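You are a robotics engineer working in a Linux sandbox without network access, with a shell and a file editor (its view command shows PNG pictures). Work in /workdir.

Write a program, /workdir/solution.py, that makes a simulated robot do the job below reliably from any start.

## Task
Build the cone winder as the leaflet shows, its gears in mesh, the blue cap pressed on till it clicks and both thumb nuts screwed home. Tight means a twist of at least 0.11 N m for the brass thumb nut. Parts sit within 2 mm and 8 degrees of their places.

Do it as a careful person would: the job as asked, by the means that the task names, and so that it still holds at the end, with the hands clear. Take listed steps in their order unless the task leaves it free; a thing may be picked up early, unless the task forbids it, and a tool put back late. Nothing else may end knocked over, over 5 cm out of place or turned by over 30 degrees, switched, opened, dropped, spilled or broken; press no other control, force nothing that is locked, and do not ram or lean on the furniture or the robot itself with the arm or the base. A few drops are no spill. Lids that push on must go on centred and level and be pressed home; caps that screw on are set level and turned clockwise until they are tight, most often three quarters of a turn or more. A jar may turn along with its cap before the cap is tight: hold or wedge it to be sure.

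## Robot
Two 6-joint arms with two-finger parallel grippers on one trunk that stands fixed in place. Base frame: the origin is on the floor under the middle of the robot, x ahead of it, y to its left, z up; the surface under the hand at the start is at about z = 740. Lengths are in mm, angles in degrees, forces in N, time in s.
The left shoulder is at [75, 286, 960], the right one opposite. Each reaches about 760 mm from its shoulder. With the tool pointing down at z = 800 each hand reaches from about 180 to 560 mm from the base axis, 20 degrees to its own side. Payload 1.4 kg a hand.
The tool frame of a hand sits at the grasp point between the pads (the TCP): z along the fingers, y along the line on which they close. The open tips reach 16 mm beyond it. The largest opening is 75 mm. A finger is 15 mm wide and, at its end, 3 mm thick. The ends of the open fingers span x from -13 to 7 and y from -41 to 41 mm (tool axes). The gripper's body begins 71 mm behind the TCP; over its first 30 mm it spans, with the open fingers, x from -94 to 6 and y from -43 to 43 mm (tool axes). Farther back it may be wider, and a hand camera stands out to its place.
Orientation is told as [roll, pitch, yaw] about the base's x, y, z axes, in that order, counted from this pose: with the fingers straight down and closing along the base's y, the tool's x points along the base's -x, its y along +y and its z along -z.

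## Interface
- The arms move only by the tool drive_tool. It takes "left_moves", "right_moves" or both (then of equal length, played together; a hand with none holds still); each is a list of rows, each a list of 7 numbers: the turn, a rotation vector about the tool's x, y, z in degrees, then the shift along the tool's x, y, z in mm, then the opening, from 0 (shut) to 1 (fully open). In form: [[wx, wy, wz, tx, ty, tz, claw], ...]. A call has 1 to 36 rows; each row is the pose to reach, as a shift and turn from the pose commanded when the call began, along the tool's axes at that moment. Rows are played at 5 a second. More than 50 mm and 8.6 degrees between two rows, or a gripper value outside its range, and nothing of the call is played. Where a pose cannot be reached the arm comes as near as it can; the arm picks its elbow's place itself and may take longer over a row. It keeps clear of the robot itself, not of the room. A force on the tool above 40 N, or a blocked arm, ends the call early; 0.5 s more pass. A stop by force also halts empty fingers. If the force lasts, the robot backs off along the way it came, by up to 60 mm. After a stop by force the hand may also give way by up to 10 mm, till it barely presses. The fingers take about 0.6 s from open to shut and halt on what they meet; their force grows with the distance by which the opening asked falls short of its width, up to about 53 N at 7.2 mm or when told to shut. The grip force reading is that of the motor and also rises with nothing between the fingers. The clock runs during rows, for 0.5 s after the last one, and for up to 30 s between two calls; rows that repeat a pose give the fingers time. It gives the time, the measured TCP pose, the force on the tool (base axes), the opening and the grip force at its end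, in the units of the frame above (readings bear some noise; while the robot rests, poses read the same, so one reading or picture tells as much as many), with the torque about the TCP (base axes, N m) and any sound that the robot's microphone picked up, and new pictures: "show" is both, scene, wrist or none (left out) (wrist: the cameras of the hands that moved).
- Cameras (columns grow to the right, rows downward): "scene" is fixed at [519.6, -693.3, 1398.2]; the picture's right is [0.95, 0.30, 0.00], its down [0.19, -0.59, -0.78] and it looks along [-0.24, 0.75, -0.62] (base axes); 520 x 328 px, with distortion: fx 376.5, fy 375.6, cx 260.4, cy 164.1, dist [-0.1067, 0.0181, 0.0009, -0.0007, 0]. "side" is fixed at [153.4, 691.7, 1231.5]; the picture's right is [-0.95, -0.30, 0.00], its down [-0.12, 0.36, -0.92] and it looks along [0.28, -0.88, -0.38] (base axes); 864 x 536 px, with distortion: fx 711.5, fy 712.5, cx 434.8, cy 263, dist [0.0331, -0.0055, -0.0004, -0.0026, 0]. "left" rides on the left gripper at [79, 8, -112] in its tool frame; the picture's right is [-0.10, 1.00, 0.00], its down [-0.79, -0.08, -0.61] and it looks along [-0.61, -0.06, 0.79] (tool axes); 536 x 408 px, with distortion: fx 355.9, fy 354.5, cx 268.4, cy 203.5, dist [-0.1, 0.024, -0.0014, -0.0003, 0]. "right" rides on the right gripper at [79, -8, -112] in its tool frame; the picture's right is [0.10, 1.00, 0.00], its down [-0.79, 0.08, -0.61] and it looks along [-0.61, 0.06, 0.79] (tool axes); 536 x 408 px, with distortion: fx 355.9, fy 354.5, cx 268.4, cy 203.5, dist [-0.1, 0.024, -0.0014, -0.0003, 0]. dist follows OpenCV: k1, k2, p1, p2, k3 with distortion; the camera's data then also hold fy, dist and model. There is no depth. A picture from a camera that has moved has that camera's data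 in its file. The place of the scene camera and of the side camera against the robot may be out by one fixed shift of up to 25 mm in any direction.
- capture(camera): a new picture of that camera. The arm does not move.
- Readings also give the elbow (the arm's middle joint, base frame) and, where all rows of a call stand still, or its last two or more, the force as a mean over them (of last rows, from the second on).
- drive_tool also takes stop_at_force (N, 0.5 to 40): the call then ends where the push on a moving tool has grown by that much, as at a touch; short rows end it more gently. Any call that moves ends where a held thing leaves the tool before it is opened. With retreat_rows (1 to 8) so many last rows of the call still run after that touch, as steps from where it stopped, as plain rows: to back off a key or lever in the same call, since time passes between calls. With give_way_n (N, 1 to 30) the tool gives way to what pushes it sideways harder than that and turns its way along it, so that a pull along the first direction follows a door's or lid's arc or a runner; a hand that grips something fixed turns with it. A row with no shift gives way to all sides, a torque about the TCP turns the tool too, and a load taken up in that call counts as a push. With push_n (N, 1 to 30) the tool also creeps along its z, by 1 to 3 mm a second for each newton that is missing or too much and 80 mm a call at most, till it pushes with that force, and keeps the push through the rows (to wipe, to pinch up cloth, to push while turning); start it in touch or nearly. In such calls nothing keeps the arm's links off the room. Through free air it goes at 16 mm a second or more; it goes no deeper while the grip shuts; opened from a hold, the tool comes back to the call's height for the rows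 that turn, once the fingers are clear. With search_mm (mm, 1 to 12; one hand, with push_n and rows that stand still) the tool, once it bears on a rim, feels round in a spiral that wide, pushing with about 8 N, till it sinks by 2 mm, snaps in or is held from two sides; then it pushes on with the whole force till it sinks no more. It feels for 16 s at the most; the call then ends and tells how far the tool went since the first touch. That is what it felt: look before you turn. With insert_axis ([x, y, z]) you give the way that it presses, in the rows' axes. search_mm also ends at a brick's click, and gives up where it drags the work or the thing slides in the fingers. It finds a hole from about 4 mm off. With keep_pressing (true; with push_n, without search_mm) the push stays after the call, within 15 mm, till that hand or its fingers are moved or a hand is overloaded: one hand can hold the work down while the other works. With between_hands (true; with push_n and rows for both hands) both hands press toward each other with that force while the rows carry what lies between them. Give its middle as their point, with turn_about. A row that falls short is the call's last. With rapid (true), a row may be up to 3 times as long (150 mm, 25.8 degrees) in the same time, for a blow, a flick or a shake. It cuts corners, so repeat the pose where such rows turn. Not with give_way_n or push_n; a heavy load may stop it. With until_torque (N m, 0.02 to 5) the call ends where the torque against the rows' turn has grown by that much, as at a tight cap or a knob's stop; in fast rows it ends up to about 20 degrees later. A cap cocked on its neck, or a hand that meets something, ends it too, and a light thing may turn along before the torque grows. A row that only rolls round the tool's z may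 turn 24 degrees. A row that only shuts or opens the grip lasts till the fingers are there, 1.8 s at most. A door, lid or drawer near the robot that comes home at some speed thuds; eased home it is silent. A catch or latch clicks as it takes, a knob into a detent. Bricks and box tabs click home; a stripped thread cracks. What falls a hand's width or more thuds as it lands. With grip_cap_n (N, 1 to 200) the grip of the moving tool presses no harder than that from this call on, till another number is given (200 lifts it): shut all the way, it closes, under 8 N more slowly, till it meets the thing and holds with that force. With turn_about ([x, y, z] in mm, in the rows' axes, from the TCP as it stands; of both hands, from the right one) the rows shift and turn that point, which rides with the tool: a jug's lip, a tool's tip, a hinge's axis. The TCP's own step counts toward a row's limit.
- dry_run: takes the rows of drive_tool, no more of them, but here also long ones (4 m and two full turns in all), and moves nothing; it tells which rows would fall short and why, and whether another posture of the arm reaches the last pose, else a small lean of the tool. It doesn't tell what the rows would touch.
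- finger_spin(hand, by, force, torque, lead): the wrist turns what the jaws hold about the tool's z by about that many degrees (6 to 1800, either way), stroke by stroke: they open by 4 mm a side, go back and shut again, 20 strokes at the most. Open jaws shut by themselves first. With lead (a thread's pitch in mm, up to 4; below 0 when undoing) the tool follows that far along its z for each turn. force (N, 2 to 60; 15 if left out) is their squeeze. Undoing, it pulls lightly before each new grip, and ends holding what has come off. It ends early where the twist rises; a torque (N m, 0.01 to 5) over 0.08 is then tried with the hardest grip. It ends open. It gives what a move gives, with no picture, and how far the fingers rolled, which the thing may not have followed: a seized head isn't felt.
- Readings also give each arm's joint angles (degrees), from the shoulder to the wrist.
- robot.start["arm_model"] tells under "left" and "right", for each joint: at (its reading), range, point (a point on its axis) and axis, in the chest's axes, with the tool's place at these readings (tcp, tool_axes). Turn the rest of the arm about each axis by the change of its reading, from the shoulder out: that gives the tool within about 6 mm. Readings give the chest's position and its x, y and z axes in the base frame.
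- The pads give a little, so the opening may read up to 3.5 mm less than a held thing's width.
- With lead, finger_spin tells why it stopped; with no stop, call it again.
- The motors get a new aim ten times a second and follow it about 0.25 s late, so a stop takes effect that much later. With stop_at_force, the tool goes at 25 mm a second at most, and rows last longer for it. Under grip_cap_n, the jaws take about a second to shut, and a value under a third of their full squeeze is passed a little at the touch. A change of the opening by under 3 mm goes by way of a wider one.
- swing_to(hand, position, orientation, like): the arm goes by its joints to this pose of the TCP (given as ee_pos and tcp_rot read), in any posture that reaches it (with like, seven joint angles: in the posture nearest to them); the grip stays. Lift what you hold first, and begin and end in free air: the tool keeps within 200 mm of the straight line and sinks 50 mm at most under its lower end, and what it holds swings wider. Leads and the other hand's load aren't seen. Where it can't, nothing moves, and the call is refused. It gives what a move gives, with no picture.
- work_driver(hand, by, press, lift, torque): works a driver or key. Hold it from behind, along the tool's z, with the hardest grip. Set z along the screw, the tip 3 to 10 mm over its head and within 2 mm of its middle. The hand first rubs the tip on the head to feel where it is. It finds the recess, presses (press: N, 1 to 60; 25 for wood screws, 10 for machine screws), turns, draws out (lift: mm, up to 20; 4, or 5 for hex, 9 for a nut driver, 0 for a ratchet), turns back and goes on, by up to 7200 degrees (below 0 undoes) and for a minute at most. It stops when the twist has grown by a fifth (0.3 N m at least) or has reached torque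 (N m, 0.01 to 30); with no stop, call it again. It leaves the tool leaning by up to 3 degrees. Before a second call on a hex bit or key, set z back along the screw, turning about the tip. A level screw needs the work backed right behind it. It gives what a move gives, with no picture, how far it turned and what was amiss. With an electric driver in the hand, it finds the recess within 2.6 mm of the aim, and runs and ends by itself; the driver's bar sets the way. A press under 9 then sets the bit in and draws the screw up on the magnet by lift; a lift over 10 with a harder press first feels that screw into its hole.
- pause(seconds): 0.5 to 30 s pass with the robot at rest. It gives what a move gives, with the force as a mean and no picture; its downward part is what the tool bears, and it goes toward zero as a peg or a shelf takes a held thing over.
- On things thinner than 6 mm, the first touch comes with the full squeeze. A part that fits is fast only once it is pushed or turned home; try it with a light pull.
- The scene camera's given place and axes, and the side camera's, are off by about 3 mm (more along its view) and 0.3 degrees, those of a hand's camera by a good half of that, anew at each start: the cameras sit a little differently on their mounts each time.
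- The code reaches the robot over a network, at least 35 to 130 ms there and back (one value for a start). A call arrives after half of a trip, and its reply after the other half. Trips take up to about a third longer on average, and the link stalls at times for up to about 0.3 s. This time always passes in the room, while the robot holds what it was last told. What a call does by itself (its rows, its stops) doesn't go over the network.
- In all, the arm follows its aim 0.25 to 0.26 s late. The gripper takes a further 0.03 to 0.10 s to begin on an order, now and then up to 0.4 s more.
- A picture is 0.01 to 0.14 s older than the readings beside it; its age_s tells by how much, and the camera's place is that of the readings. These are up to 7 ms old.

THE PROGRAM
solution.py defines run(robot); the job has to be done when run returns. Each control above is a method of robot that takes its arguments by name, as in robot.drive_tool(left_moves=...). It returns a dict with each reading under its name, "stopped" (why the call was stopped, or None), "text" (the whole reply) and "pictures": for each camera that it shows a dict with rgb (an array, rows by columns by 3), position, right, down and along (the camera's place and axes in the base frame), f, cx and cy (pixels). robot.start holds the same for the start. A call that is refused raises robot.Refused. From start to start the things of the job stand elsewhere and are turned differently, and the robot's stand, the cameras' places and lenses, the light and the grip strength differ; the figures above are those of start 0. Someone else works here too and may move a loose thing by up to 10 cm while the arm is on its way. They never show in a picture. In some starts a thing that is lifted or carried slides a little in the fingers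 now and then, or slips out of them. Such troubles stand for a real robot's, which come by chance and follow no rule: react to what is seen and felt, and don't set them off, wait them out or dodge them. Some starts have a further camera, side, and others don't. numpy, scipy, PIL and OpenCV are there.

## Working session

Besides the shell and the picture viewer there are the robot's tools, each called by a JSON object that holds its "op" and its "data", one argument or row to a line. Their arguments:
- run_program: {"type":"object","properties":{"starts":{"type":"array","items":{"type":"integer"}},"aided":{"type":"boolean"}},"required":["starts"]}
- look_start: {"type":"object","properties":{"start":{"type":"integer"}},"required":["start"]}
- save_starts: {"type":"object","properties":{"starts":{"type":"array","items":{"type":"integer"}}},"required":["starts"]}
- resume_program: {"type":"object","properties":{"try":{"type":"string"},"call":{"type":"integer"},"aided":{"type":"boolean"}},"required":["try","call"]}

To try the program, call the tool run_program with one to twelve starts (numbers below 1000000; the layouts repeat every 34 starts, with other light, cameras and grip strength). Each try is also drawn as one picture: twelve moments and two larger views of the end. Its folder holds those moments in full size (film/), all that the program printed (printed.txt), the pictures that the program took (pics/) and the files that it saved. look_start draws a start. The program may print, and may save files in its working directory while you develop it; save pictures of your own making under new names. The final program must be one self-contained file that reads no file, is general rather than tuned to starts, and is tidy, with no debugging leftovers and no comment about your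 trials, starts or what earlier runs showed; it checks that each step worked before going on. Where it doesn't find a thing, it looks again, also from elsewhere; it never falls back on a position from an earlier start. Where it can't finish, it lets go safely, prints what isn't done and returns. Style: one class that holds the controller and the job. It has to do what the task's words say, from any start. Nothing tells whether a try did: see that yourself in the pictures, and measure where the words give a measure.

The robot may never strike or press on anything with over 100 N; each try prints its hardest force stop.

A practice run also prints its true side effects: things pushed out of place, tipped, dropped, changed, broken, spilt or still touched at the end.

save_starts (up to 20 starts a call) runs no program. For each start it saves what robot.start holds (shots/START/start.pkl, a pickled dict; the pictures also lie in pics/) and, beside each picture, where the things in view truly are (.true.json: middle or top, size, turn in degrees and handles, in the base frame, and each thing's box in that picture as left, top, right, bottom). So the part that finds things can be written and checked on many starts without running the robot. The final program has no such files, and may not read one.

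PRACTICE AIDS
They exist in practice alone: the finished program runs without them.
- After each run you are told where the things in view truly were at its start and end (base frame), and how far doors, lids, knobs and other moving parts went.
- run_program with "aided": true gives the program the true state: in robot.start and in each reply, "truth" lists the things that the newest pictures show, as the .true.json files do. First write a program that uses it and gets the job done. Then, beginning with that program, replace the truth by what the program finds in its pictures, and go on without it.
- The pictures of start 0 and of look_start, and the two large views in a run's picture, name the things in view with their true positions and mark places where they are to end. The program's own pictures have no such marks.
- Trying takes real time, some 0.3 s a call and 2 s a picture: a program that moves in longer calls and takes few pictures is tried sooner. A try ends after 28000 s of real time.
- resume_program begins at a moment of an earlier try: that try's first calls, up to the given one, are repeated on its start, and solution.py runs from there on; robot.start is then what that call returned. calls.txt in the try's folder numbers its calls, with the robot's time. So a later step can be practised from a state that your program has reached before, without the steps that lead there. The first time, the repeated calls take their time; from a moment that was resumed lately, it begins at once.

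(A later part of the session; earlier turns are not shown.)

View /workdir/view/u.png

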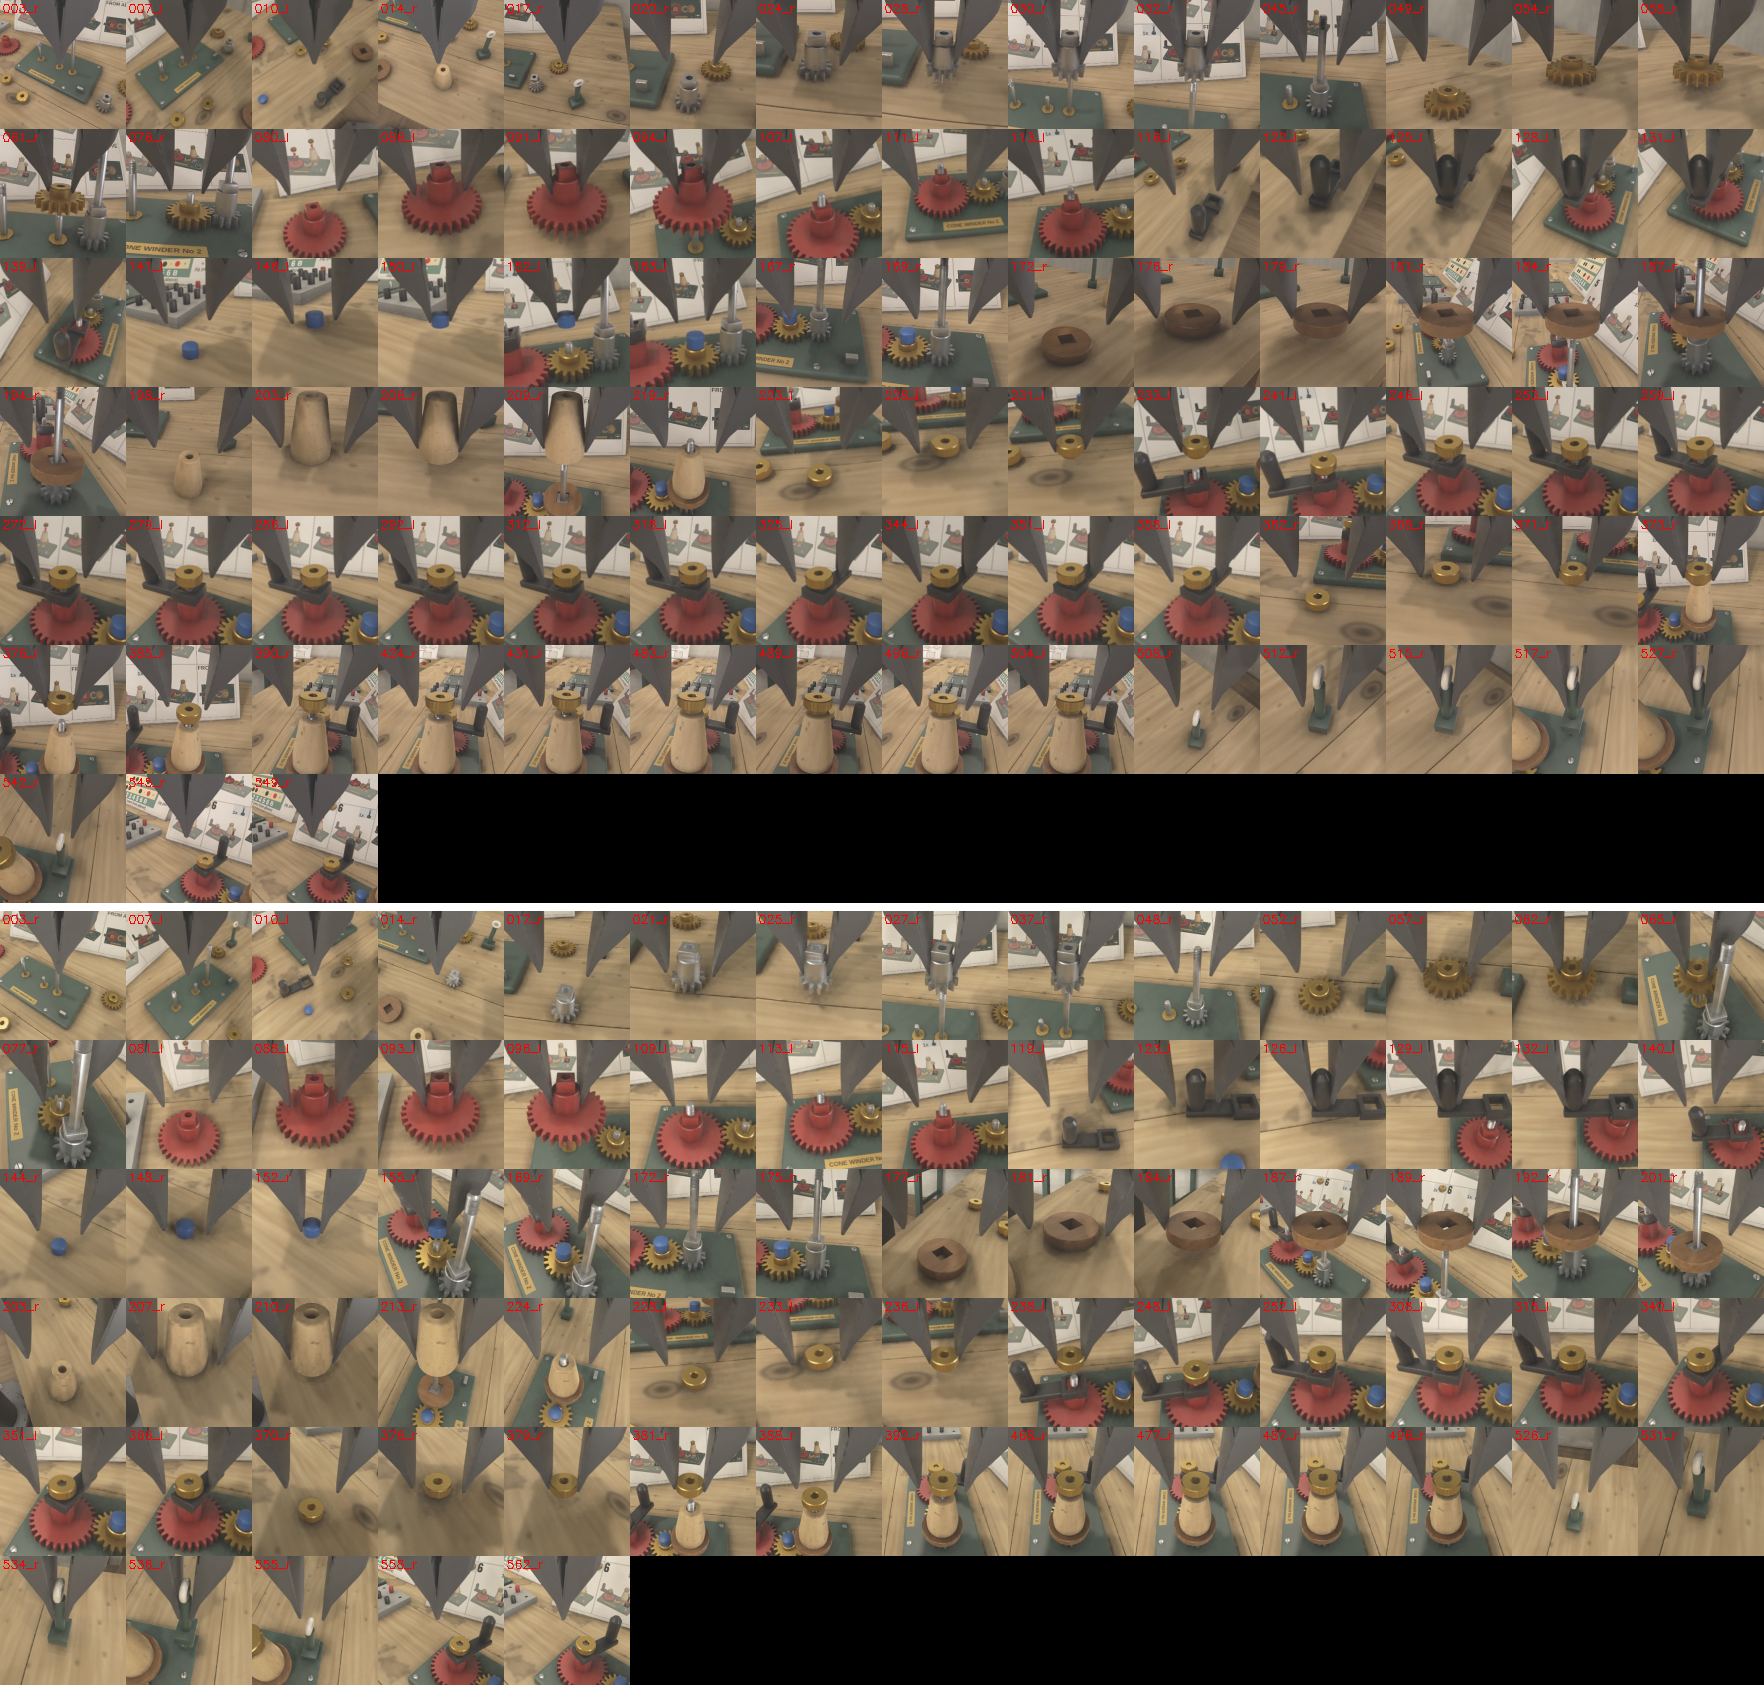

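View /workdir/view/t.png

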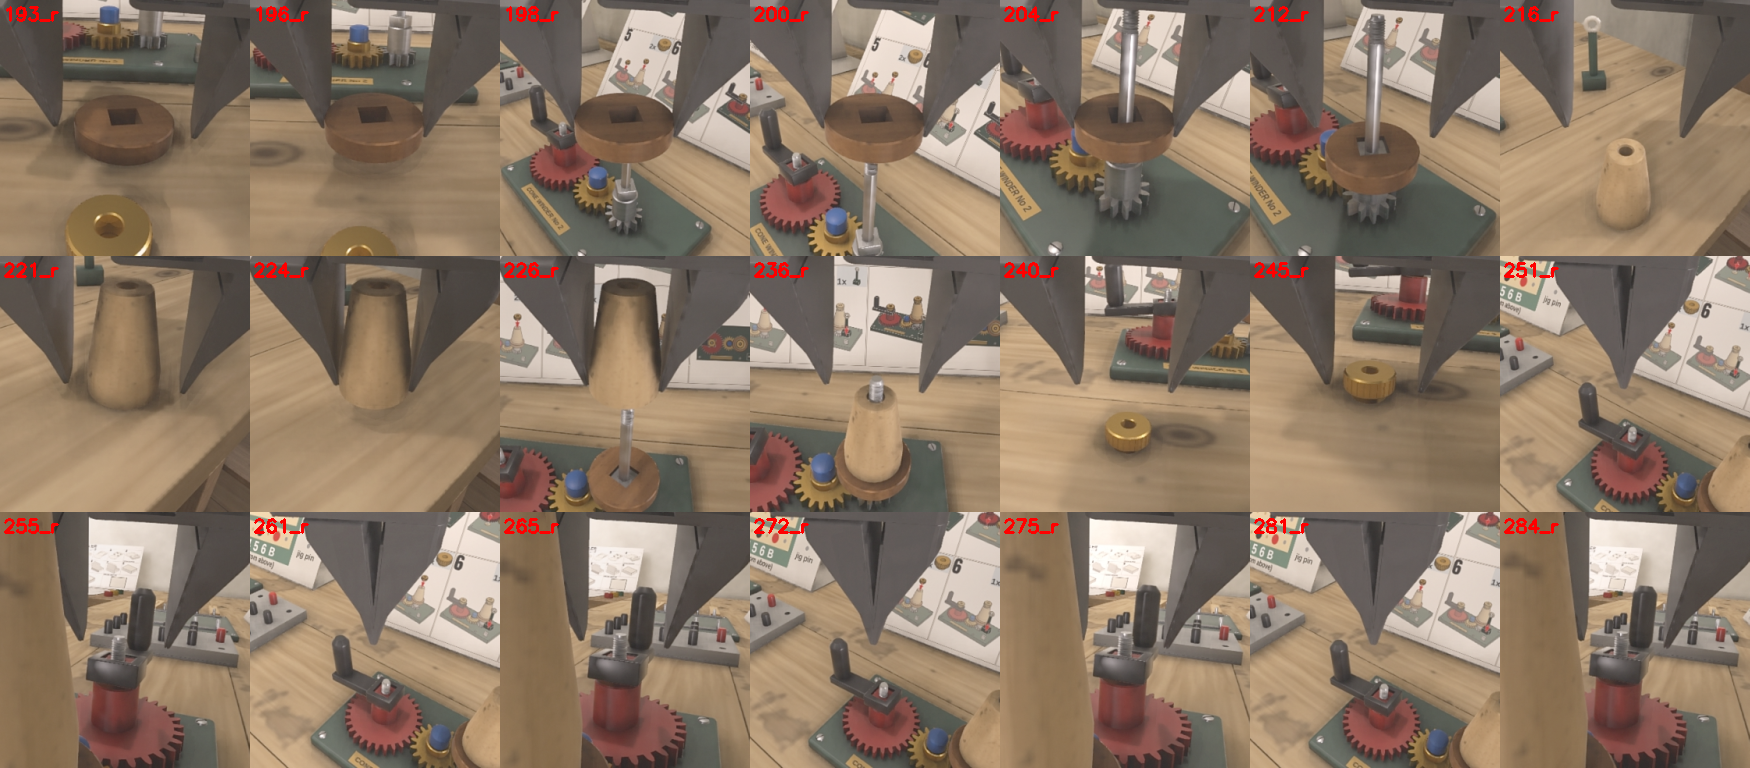

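```bash
cd /workdir/dev; wc -l src/*; cat src/e_job.py
```

```text
   281 src/a_geometry.py
   318 src/b_pictures.py
   215 src/c_models.py
   140 src/d_arms.py
  1115 src/e_job.py
  2069 total
# ---------------------------------------------------------------- the job

TILTS = np.arange(0, 46, 5.0)
HEADINGS = np.arange(-126, 127, 6.0)
TILT_RANGE = (-33, 45)
NUT_SPARE = 18
TIGHT = 0.11


class Trouble(Exception):
    """A step didn't work out. One that a new try is unlikely to mend uses up several tries."""

    def __init__(self, text, tries=1):
        super().__init__(text)
        self.tries = tries


class WinderBuilder:
    def __init__(self, robot):
        self.robot = robot
        self.arms = [make_arm(robot.start, side) for side in ("right", "left")]
        self.base = None
        self.parts = [Record(kind=kind, pose=None, seated=False, last_place=None, handled=False, tried=[])
                      for kind in KINDS]
        self.reply = robot.start
        self.clicked = False

    # ------------------------------------------------------------ moving

    def take_readings(self, reply):
        self.reply, heard = reply, reply.get("heard") or ""
        self.clicked = "snap" in heard or (self.clicked and "pop" not in heard)
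        for arm in self.arms:
            arm.joints = solve(arm, read_pose(reply, arm.side), np.array(reply[arm.side + "_joint angles"])[JOINTS])
            arm.gap = reply[arm.side + "_finger_gap"]

    def play(self, arm, commands, opening=None, **options):
        """Command the tool through poses, one a row. Returns whether a twist or the arm's reach ended it early."""
        arm.opening = arm.opening if opening is None else opening
        path = []
        for command in commands:
            path += between(path[-1] if path else arm.command, command)
        for first in range(0, len(path), 36):
            some, back = path[first:first + 36], inverse(arm.command)
            rows = [[*turn_of(step[:3, :3]).tolist(), *step[:3, 3].tolist(), float(arm.opening / WIDEST)]
                    for step in (back @ pose for pose in some)]
            self.take_readings(self.robot.drive_tool(**{arm.side + "_moves": rows}, **options))
            stopped = self.reply["stopped"] or ""
            short = "out of reach" in self.reply["text"]
            arm.command = read_pose(self.reply, arm.side) if stopped else some[-1]
            if short and not stopped:
                self.anchor(arm)
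            if arm.held and (arm.gap < arm.held.grip.width / 2 or "left the tool" in stopped):
                part = arm.held.part
                part.pose, part.last_place, part.tried = None, self.load(arm)[:2, 3], []
                arm.sag, arm.held = arm.held.sag, None
                raise Trouble(f"the {part.kind.name} slipped out of the fingers")
            if stopped and "torque grew" not in stopped and "left the tool" not in stopped:
                raise Trouble(f"the {arm.side} hand was held up")
            if stopped or short:
                return True
        return False

    def anchor(self, arm):
        """Command the tool to where it stands, after a call that fell short has left the robot's aim unknown."""
        joints = np.clip(arm.joints + FRICTION * arm.sides + arm.sag, *(arm.limits + [2, -2]).T)
        arm.command = forward(arm, joints)[0]
        angles = Rotation.from_matrix(arm.command[:3, :3] @ FINGERS_DOWN).as_euler("xyz", degrees=True)
        with suppress(self.robot.Refused):
            self.robot.swing_to(hand=arm.side, position=arm.command[:3, 3].tolist(), orientation=angles.tolist(),
                                like=self.reply[arm.side + "_joint angles"])

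    def follow(self, arm, path, opening=None, touching=False, **options):
        """Move through joint readings, one a row, leading each joint by its friction and its sag."""
        leads, last = [], arm.joints
        for joints in path:
            arm.sides = np.clip(arm.sides + (joints - last) / 0.2, -1, 1)
            leads.append(joints + FRICTION * arm.sides + arm.sag)
            last = joints
        stopped = self.play(arm, forward(arm, np.clip(leads, *(arm.limits + [1, -1]).T))[0], opening, **options)
        if not (touching or stopped):
            behind = last - arm.joints
            most = 1 + np.maximum(-np.sign(behind) * arm.sag, 0)
            arm.sag = np.clip(arm.sag + np.clip(behind, -most, most) / 2, -MOST_SAG, MOST_SAG)
        return stopped

    def trace(self, arm, poses, **options):
        """Move the tool through poses, one a row."""
        return self.follow(arm, aim(arm, np.array(poses), arm.sides, np.tile(arm.joints, (len(poses), 1))), **options)

    def glide(self, arm, pose, step=10.0, **options):
        """Move the tool along a straight line, easing into its end."""
        start = true_tool(arm)
        poses = [start, *between(start, pose, step)]
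        return self.trace(arm, [*poses[1:-1], nudge(pose, offset(pose, poses[-2]) / 3), pose], **options)

    def settle(self, arm, pose, tolerance=1.2):
        """Come to a pose in free air, and try again while the arm comes to rest beside it."""
        for _ in range(3):
            if np.linalg.norm(offset(true_tool(arm), pose) * [1, 1, 0.4, 0.4, 0.4, 0.4]) > tolerance:
                self.glide(arm, pose)

    def grasp(self, arm, opening, force=200):
        """Move the fingers only."""
        self.play(arm, [arm.command], opening, grip_cap_n=force)

    def travel(self, arm, goal, opening=None):
        """Go to a pose over everything that stands in the way, and no higher."""
        for other in self.arms:
            if other is not arm and not other.parked:
                self.park(other)
        self.cross(arm, goal, opening)
        arm.parked = False

    def park(self, arm):
        self.cross(arm, hand_pose((290, 400 * arm.outward, 960), 10 * arm.outward, 0), None)
        arm.parked = True

    def cross(self, arm, goal, opening):
        start = true_tool(arm)
        gaps = [arm.gap] if opening in (None, arm.opening) else np.linspace(arm.gap, opening, 3)
        if np.abs(offset(start, goal)).max() < 1 and len(gaps) == 1:
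            return
        wanted, best = 12 if arm.calibrated else 40, None
        for stops in self.routes(arm, start, goal):
            tools = true_tool(arm, joint_path(arm, stops, 3))
            room = np.min([self.clearance(tools, gap, arm.held, floor=0) for gap in gaps], axis=0)
            route = Record(stops=stops, room=min(room.min(), wanted), at_ends=min(room[0], room[-1]))
            if best is None or route.room > best.room + (len(stops) > 2):
                best = route
            if best.room >= wanted or (len(stops) > 2 and best.room > route.at_ends - 2):
                break
        self.note("  route", len(best.stops), best.room, best.at_ends) if best.room < wanted or len(best.stops) > 2 else None
        if best.room < min(0, best.at_ends - 2):
            raise Trouble(f"the {arm.side} hand has no free way")
        rise = [*aim(arm, np.array(between(start, best.stops[0], 25)))]
        descent = [*aim(arm, np.array(between(best.stops[-1], goal, 20)))] if best.stops[-1] is not goal else []
        if len(gaps) > 1 and best.stops[0] is not start:
            self.follow(arm, rise)
            rise = rise[-1:]
        self.follow(arm, [*rise, *joint_path(arm, best.stops)[1:], *descent], opening)
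        if np.linalg.norm(offset(true_tool(arm), goal)[:3]) > 30:
            raise Trouble(f"the {arm.side} hand didn't get where it was sent")

    def routes(self, arm, start, goal):
        """Ways from over one pose to over another: the direct ones from low to high, then those round a corner."""
        for level in np.arange(min(start[2, 3], goal[2, 3]), max(start[2, 3], goal[2, 3], 1000) + 1, 15):
            first, last = (self.reachable_over(arm, pose, level) for pose in (start, goal))
            yield first, last
        corners = np.array([frame((*(far * way), 0)) @ end
                            for far in (70, 150) for end in (last, first) for way in circle(8)])
        for corner in corners[strain(arm, corners) < 100]:
            yield first, self.reachable_over(arm, corner, 930), last

    @staticmethod
    def reachable_over(arm, pose, level):
        """The pose raised toward a level as far as the arm reaches."""
        lifts = np.linspace(level - pose[2, 3], 0, 9)
        if lifts[0] < 1:
            return pose
        poses = np.array([raised(pose, lift) for lift in lifts])
        return next(iter(poses[strain(arm, poses) < 100]), pose)

    # ------------------------------------------------------------ room for the hand

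    def standing(self, but=None):
        """The shapes and poses of all known things that rest on the table or on the base."""
        held = [arm.held.part for arm in self.arms if arm.held]
        things = [(part.kind.model, part.pose) for part in self.parts
                  if part.pose is not None and all(part is not other for other in (but, *held))]
        return things + ([(BASE.model, self.base)] if self.base is not None else [])

    def clearance(self, tools, gap, held=None, but=None, floor=30):
        """The least distance of the hand, and of what it holds, from all things, for an array of tool poses.

        For the hand's body the table counts as higher by floor. The fingers and their load may come down to it.
        """
        fingers, body = hand_points(gap)
        load = [carry(held.pose, solid.corners) for solid in held.part.kind.model.solids
                if solid.corners is not None] if held else []
        local, tools = np.vstack([body, fingers, *load]).astype(np.float32), tools.astype(np.float32)
        points = local @ np.swapaxes(tools[:, :3, :3], 1, 2) + tools[:, None, :3, 3]
        heights = points[..., 2] - TABLE - np.where(np.arange(len(local)) < len(body), floor, -10)
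        least = np.minimum(heights, distance_over(TRUNK, points)).min(1)
        lowest, highest = points.min((0, 1)), points.max((0, 1))
        if self.base is not None:
            least = np.minimum(least, distance_over(SURROUNDINGS, carry(inverse(self.base), points)).min(1))
        for model, pose in self.standing(but):
            if np.all((pose[:2, 3] > lowest[:2] - 130) & (pose[:2, 3] < highest[:2] + 130)):
                least = np.minimum(least, distance_to(model, carry(inverse(pose), points), lean_of(pose) < 45).min(1))
        return least

    def awkwardness(self, arm, part, pose, lift, spare):
        """A cost for each tilt and heading with which an arm may hold a part at a pose and rise from there."""
        kind = part.kind
        tools = np.array([grip_pose(kind.grip, pose, yaw, tilt) for tilt in TILTS for yaw in HEADINGS])
        cost = np.maximum(strain(arm, tools), strain(arm, frame((0, 0, lift)) @ tools) / 2)
        able = cost < 100
        if able.any():
            room = np.minimum(self.clearance(tools[able], kind.grip.width + spare, but=part),
                              distance_over(kind.model, carry(inverse(pose) @ tools[able], hand_points(0)[1])).min(1))
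            eyes = (tools[able] @ arm.mount)[:, :3, 3] + [0, 0, lift]
            unseen = hidden(eyes, carry(pose, [0, 0, lift + kind.height / 2]), self.blockers(part), 5)
            cost[able] += crowding(room) + 3 * unseen
        return cost.reshape(len(TILTS), len(HEADINGS))

    def plan(self, part, seat):
        """How to take a part: straight to its seat or, if one grip can't do that, to a better place on the table."""
        plan = self.plan_mounting(part, seat) if lean_of(part.pose) < UPRIGHT else None
        return plan if plan and plan.cost < 100 else self.plan_righting(part)

    def plan_mounting(self, part, seat):
        """The cheapest way to take a part and set it on a seat with one grip, unlike those that were tried in vain."""
        kind, plans = part.kind, []
        for arm in self.arms:
            taking = self.awkwardness(arm, part, part.pose, rise_over(kind, kind.grip, part.pose) + 25, 12)
            release = raised(seat.pose, seat.drop)
            setting = self.awkwardness(arm, part, release, TABLE + seat.top + 14 - release[2, 3], 5)
            twist = yaw_of(seat.pose) - yaw_of(part.pose)
            twists = np.arange(-240, 241, 6.0) if not seat.period else twist + seat.period * np.arange(
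                -(400 // seat.period), 400 // seat.period + 1)
            firsts = HEADINGS if kind.grip.yaws is None else wrap(yaw_of(part.pose) + np.array(kind.grip.yaws))
            lasts = firsts[:, None] + twists
            for tilt, take, put in zip(TILTS, taking, setting):
                cost = (np.interp(firsts, HEADINGS, take, 200, 200)[:, None] + np.interp(lasts, HEADINGS, put, 200, 200)
                        + (np.abs(firsts[:, None]) + np.abs(lasts)) / 100 + (tilt / 30) ** 2)
                for old in part.tried:
                    alike = nearness(firsts[:, None] - old.first, 25) + nearness(lasts - old.last, 25)
                    cost += (old.arm is arm) * nearness(tilt - old.tilt, 12) * alike
                row, column = np.unravel_index(np.argmin(cost), cost.shape)
                plans.append(Record(cost=cost[row, column], arm=arm, grip=kind.grip, tilt=tilt, first=firsts[row],
                                    last=lasts[row, column], mounts=True))
        return min(plans, key=lambda plan: plan.cost)

    def plan_righting(self, part):
        """The cheapest way to take a part across its axis, so that tilting the hand can stand it on its foot."""
        kind, pose = part.kind, part.pose
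        along = np.degrees(np.arctan2(pose[1, 2], pose[0, 2]))
        ways = np.array(list(product((*HEADINGS, along, wrap(along + 180)), np.arange(-35, 46, 5.0))))
        askew = np.abs(np.sin(np.radians(ways[:, 0] - along))) * np.hypot(*pose[:2, 2])
        (yaws, tilts), askew = ways[askew < 0.16].T, askew[askew < 0.16]
        plans = []
        for (height, width), below in product(kind.fall.holds, (2, 5, 8)):
            hold = Record(width=width, at=np.r_[kind.grip.at[:2], height], below=below, yaws=None)
            tools = np.array([grip_pose(hold, pose, yaw, tilt) for yaw, tilt in zip(yaws, tilts)])
            needed = tilt_of(inverse(pose) @ tools)
            left = np.abs(needed - np.clip(needed, *TILT_RANGE))
            own = np.min([distance_to(kind.model, carry(inverse(pose) @ frame((0, 0, lift)) @ tools,
                                                        np.vstack(hand_points(width + spare)))).min(1) - spare / 4
                          for lift, spare in ((0, 4), (0, 14), (10, 14), (20, 14), (35, 14))], axis=0)
            cost = (toppling(kind, left)
                    + np.interp(own, (-4, -2, 1), (200, 10, 0)) + np.square(askew / 0.1) + (8 - below) / 3
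                    + np.interp(carry(pose, hold.at)[2] - below - TABLE, (0, 3), (10, 0), 200) + (tilts / 30) ** 2
                    + crowding(self.clearance(tools, width + 12, but=part, floor=5)))
            for arm in self.arms:
                total = cost + np.maximum(strain(arm, tools), strain(arm, frame((0, 0, 50)) @ tools) / 2) + sum(
< truncated lines 264-838 >
...ee hands after a mishap."""
        used = 0
        while True:
            try:
                if used:
                    self.free_hands()
                return action()
            except Trouble as trouble:
                self.note("TROUBLE", trouble)
                used += trouble.tries
                if used >= tries:
                    raise

    def mount(self, part, seat, setter):
        """Take a part to its seat, set it there, and look that it sits."""
        def attempt():
            if part.pose is None:
                self.find(part, seat)
            if not part.seated:
                if seat.gear and part.pose[2, 3] < seat.pose[2, 3]:
                    self.see_square(seat)
                plan = self.pick(part, seat)
                if not plan.mounts:
                    raise Trouble(f"the {part.kind.name} has to be stood up first")
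                self.let_go(plan.arm, setter(plan.arm, self.bring(plan, seat), seat))
                self.travel(plan.arm, self.vantage(plan.arm, true_tool(plan.arm), seat.pose[:3, 3], plan.arm.gap))
                self.see_seated(self.look(plan.arm), part, seat)
            if not part.seated and part.pose is not None:
                self.see_seated(self.overlook(seat.pose[:3, 3], 150, 25), part, seat)
            if not part.seated:
                raise Trouble(f"the {part.kind.name} doesn't sit on its seat")

        self.persist(attempt, 12)

    # ------------------------------------------------------------ ways to set a part; each returns where it is to rest

    def slide_on(self, arm, goal, seat):
        """Lower a part along its shaft as far as the palm allows, in a grip so light that it can right itself."""
        self.find_hole(arm, goal, seat.top)
        heights = goal[2, 3] - TABLE + np.arange(0, seat.drop + 1, 2.0)
        body = hand_points(0)[1]
        room = [distance_over(BASE.model, carry(inverse(self.base) @ self.tool_at(arm, goal, height), body)).min()
                for height in heights]
        if self.push(arm, goal, seat.top - 16) > seat.top - 10:
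            raise Trouble(f"the {arm.held.part.kind.name} didn't go onto its shaft")
        self.grasp(arm, 0, 10)
        self.lower(arm, goal, next(iter(heights[np.array(room) > 6]), heights[-1]), 8)
        return goal

    def mesh(self, arm, goal, seat):
        """Lower a gear with its teeth between those of the gear that is there."""
        kind = arm.held.part.kind
        other = self.part(SMALL_GEAR if kind is BRASS_GEAR else BRASS_GEAR)
        count, other_count = kind.model.solids[0].count, other.kind.model.solids[0].count
        toward = np.degrees(np.arctan2(*(other.pose - goal)[1::-1, 3]))
        meshing = toward - (180 - (toward + 180 - yaw_of(other.pose)) * other_count) / count
        twist = wrap(meshing - yaw_of(goal), 360 / count)
        self.find_hole(arm, goal @ upright(yaw=twist), seat.top)
        self.grasp(arm, 0, 20)
        for share in (0, 1 / 3, -1 / 3, 1 / 6, -1 / 6, 1 / 2, 0, 1 / 4, -1 / 4):
            aimed = goal @ upright(yaw=twist + share * 360 / count)
            self.lower(arm, aimed, GEAR_SEAT + 13)
            if self.push(arm, aimed, GEAR_SEAT + 2, 3) < GEAR_SEAT + 5:
                goal = goal if kind is LARGE_GEAR else aimed
                self.lower(arm, goal, GEAR_SEAT - 1)
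                return goal
        raise Trouble(f"the {kind.name} didn't mesh")

    def set_on_square(self, arm, goal, seat):
        """Lower a part with a square hole onto a gear's square."""
        crank = arm.held.part.kind is CRANK
        top = GEAR_SEAT + (LARGE_GEAR if crank else SMALL_GEAR).height
        self.settle(arm, self.tool_at(arm, goal, seat.top + 5), 2.0)
        self.lower(arm, goal, top + 6)
        self.see_held(self.look(arm))
        goal = self.find_hole(arm, goal, top, 1.5, twists=(0, 5, -5))
        self.work_down(arm, goal, SQUARE_SEAT)
        if crank:
            goal = upright(goal[:3, 3], seat.yaw)
            self.lower(arm, goal, SQUARE_SEAT)
        return goal

    def press_on(self, arm, goal, seat):
        """Push the cap down its shaft, harder and harder till it clicks."""
        self.clicked = False
        self.find_hole(arm, goal, seat.top, depth=5)
        for depth in (12, 20, 28, 36, 46, 58):
            if not self.clicked:
                self.lower(arm, goal, CAP_SEAT - depth)
        if not self.clicked:
            raise Trouble("the blue cap didn't click")
        self.lower(arm, goal, self.load(arm)[2, 3] - TABLE - 2, 20)
        return goal

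    def set_on_tip(self, arm, goal, seat):
        """Set a nut on the plain tip of a shaft."""
        self.find_hole(arm, goal, seat.top, depth=4)
        self.lower(arm, goal, goal[2, 3] - TABLE)
        return goal

    def set_on_tab(self, arm, goal, seat):
        goal = self.find_hole(arm, goal, seat.top, 1.5, twists=(0, 5, -5))
        self.work_down(arm, goal, PLATE + 1)
        self.lower(arm, goal, PLATE)
        return goal

    # ------------------------------------------------------------ screwing a nut home

    def turning_room(self, part, seat, deeper):
        """How a hand turns farthest round a nut: its arm, tilt, first and last heading, and one to watch from."""
        options = []
        for arm in self.arms:
            costs = np.maximum(self.awkwardness(arm, part, seat.pose, 20, NUT_SPARE),
                               self.awkwardness(arm, part, raised(seat.pose, -seat.sinks - deeper), 0, NUT_SPARE))
            for tilt, cost in zip(TILTS, costs):
                options += [(min(HEADINGS[last] - HEADINGS[first], 138) / 10 - cost[first:last + 1].max() - tilt / 20,
                             arm, tilt, HEADINGS[last], HEADINGS[first])
                            for first in range(len(HEADINGS))
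                            for last in range(first + 6, min(first + 24, len(HEADINGS)))]
        _, arm, tilt, first, last = max(options, key=lambda option: option[0])
        way = Record(arm=arm, part=part, tilt=tilt, first=first, last=last, deeper=deeper)
        headings = np.arange(first, last - 1, -6)
        eyes = np.array([self.round_nut(way, heading) @ arm.mount for heading in headings])[:, :3, 3]
        rim = carry(part.pose, np.c_[0.7 * NUT.grip.width * circle(8), np.full(8, NUT.height)])
        way.watch = headings[np.argmin(sum(hidden(eyes, point, self.blockers(part)) for point in rim))]
        self.note("turning", arm.side, tilt, first, last, way.watch)
        return way

    @staticmethod
    def round_nut(way, heading, lift=0.0):
        """The pose of the hand round a nut."""
        return grip_pose(NUT.grip, raised(way.part.pose, lift - way.deeper), heading, way.tilt)

    def swing(self, way, heading, lift=0.0, **options):
        """Turn the hand round a nut to a heading. Returns whether the nut's twist ended that early."""
        start = heading_of(true_tool(way.arm))
        headings = np.linspace(start, heading, int(abs(heading - start) / 7.7) + 2)[1:]
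        self.trace(way.arm, [self.round_nut(way, between_them, lift) for between_them in headings], **options)
        return bool(self.reply["stopped"])

    def swing_back(self, way, heading):
        """Turn the open hand round a nut to a heading, and bring its middle onto the nut's."""
        if abs(heading - heading_of(true_tool(way.arm))) > 4:
            self.swing(way, heading)
        self.settle(way.arm, self.round_nut(way, heading), 1.6)

    def stroke(self, way, seat, height, nearly_home):
        """Grip a nut, turn it as far as the hand can and let go. Returns whether it stood firm.

        High on its shaft the nut may still be loose: it is pressed down, and set back on the tip if it climbs off.
        """
        arm, part, loose = way.arm, way.part, height > seat.sinks - 2
        self.swing_back(way, way.first)
        self.grasp(arm, 0, 30 if nearly_home else 18)
        if arm.gap < NUT.grip.width / 2:
            part.pose, part.seated = None, False
            raise Trouble("a thumb nut isn't between the fingers")
        gripped = inverse(true_tool(arm)) @ part.pose
        limit = {"until_torque": 2 * TIGHT} if nearly_home else {}
        firm = self.swing(way, way.last, -8 if loose else -0.5, touching=True, **limit)
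        now = true_tool(arm) @ gripped
        self.note("  stroke", offset(part.pose, now)[:3], self.reply[arm.side + "_force"], arm.gap)
        if loose and now[2, 3] > part.pose[2, 3] + 2:
            self.hold(arm, part, NUT.grip, gripped)
            part.seated = False
            self.set_on_tip(arm, upright(seat.pose[:3, 3], yaw_of(now)), seat)
            arm.held, part.seated = None, True
        self.trace(arm, [self.round_nut(way, heading_of(true_tool(arm)))], opening=NUT.grip.width + NUT_SPARE,
                   touching=True, grip_cap_n=200)
        return firm

    def screw_home(self, part, seat, way):
        """Turn a nut stroke by stroke, and watch it sink, till it has stood firm at its home height more than once."""
        arm, home, lead = way.arm, seat.pose[2, 3] - seat.sinks, PITCH * (way.first - way.last) / 360
        firm, heights = 0, []
        self.travel(arm, self.round_nut(way, way.watch, 28), NUT.grip.width + NUT_SPARE)
        while True:
            self.swing_back(way, way.watch)
            found = fit(self.look(arm), NUT.model, part.pose, spread_of(0.5, 0.5, 1.5, 0.3, 0.3, 1), (4, 3, 2),
                        self.blockers(part))
            part.pose = raised(part.pose, 0.6 * (found.pose - part.pose)[2, 3] * (found.support > 0.45))
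            height = part.pose[2, 3] - home
            heights.append(height)
            self.note("  nut", found.support, offset(raised(part.pose, -height), found.pose)[:3], height, self.true_of(NUT))
            if height < 3.5 and firm >= (2 if height < 0.4 else 4):
                break
            if len(heights) > 10 and heights[-11] - height < 0.6:
                raise Trouble("a thumb nut doesn't go down its thread")
            firm = firm + 1 if self.stroke(way, seat, height, height < 2.2 or firm > 0) else 0
            part.pose = raised(part.pose, 0 if firm else -np.clip(height, 0, lead))
        self.glide(arm, raised(true_tool(arm), 28))

    # ------------------------------------------------------------ the steps of the leaflet

    def note(self, *things):
        pass

    def begin(self):
        for arm in self.arms:
            self.calibrate_camera(arm, self.robot.start["pictures"][arm.side])
        self.survey(self.parts)

    def mount_nut(self, shaft, deeper):
        """Set a nut on a shaft and screw it home. deeper is how far the fingers may reach below their usual grip."""
        seat = self.seat(shaft, shaft.top - NUT_ON_TIP, sinks=NUT_TRAVEL)
        part = min((part for part in self.parts if part.kind is NUT and not part.seated),
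                   key=lambda part: np.inf if part.pose is None else self.plan(part, seat).cost)

        def attempt():
            self.mount(part, seat, self.set_on_tip)
            self.screw_home(part, seat, self.turning_room(part, seat, deeper))

        self.persist(attempt, 4)

    def trim_crank(self):
        """Turn the crank back to where the leaflet shows it, if the work on the nuts has carried it round."""
        part, seat = self.part(CRANK), self.seat(LEFT_SHAFT, SQUARE_SEAT, CRANK_YAW, CRANK.period)
        priors = [seat.pose @ upright(yaw=yaw) @ frame(axes=turn([0, -2, 0])) for yaw in range(-60, 61, 3)]
        beyond = 0.0
        for _ in range(4):
            view = self.overlook(carry(part.pose, [-25, 0, 15]), 170)
            found = best_fit(view, CRANK.model, priors, spread_of(0.5, 0.5, 1, 1, 1, 3), blockers=self.blockers(part))
            self.note("crank at", found.support, offset(seat.pose, found.pose), self.true_of(CRANK))
            if found.support < 0.3:
                raise Trouble("the crank isn't made out on its shaft")
            part.pose, part.tried = upright(seat.pose[:3, 3], yaw_of(found.pose)), []
            missing = wrap(seat.yaw - yaw_of(part.pose))
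            if abs(missing) < 3.5:
                return
            beyond = beyond * (beyond * missing > 0) + np.clip(0.7 * missing, -4, 4)
            plan = self.plan_mounting(part, seat)
            if plan.cost > 100:
                break
            start, end = (grip_pose(CRANK.grip, raised(pose, 12), plan.first, plan.tilt)
                          for pose in (part.pose, seat.pose @ upright(yaw=beyond)))
            self.travel(plan.arm, raised(start, 40), CRANK.grip.width + 14)
            self.settle(plan.arm, start)
            self.grasp(plan.arm, 0, 12)
            self.settle(plan.arm, end, 0.8)
            self.grasp(plan.arm, CRANK.grip.width + 14)
            self.glide(plan.arm, raised(end, 40))
        raise Trouble("the crank isn't turned as the leaflet shows it")

    def steps(self):
        def simply(kind, setter, *seat, **details):
            return lambda: self.mount(self.part(kind), self.seat(*seat, **details), setter)

        return {"small gear": simply(SMALL_GEAR, self.slide_on, SPINDLE, GEAR_SEAT, drop=36),
                "brass gear": simply(BRASS_GEAR, self.mesh, MIDDLE_SHAFT, GEAR_SEAT, period=20),
                "large gear": simply(LARGE_GEAR, self.mesh, LEFT_SHAFT, GEAR_SEAT, period=90),
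                "crank": simply(CRANK, self.set_on_square, LEFT_SHAFT, SQUARE_SEAT, CRANK_YAW, period=360,
                                gear=LARGE_GEAR),
                "blue cap": simply(CAP, self.press_on, MIDDLE_SHAFT, CAP_SEAT),
                "cone plate": simply(CONE_PLATE, self.set_on_square, SPINDLE, SQUARE_SEAT, period=90, gear=SMALL_GEAR),
                "cone": simply(CONE, self.slide_on, SPINDLE, CONE_SEAT),
                "nut over the crank": lambda: self.mount_nut(LEFT_SHAFT, 0.0),
                "nut over the cone": lambda: self.mount_nut(SPINDLE, 3.5),
                "yarn guide": simply(GUIDE, self.set_on_tab, TAB, PLATE, yaw=90, period=180),
                "crank's turn": lambda: self.persist(self.trim_crank, 2)}

    def build(self):
        """Take the steps in their order, and leave the hands clear of the work."""
        steps = self.steps()
        try:
            self.begin()
            for name in list(steps):
                steps[name]()
                del steps[name]
        except (Trouble, self.robot.Refused) as trouble:
            print(f"Stopped, as {trouble}. Not done: {', '.join(steps)}.")
        try:
            self.persist(self.withdraw, 3)
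        except (Trouble, self.robot.Refused) as trouble:
            print(f"The hands aren't back at rest, as {trouble}.")

    def withdraw(self):
        for arm in self.arms:
            if not arm.parked:
                if arm.held:
                    self.set_down(arm)
                self.park(arm)


def run(robot):
    WinderBuilder(robot).build()
```

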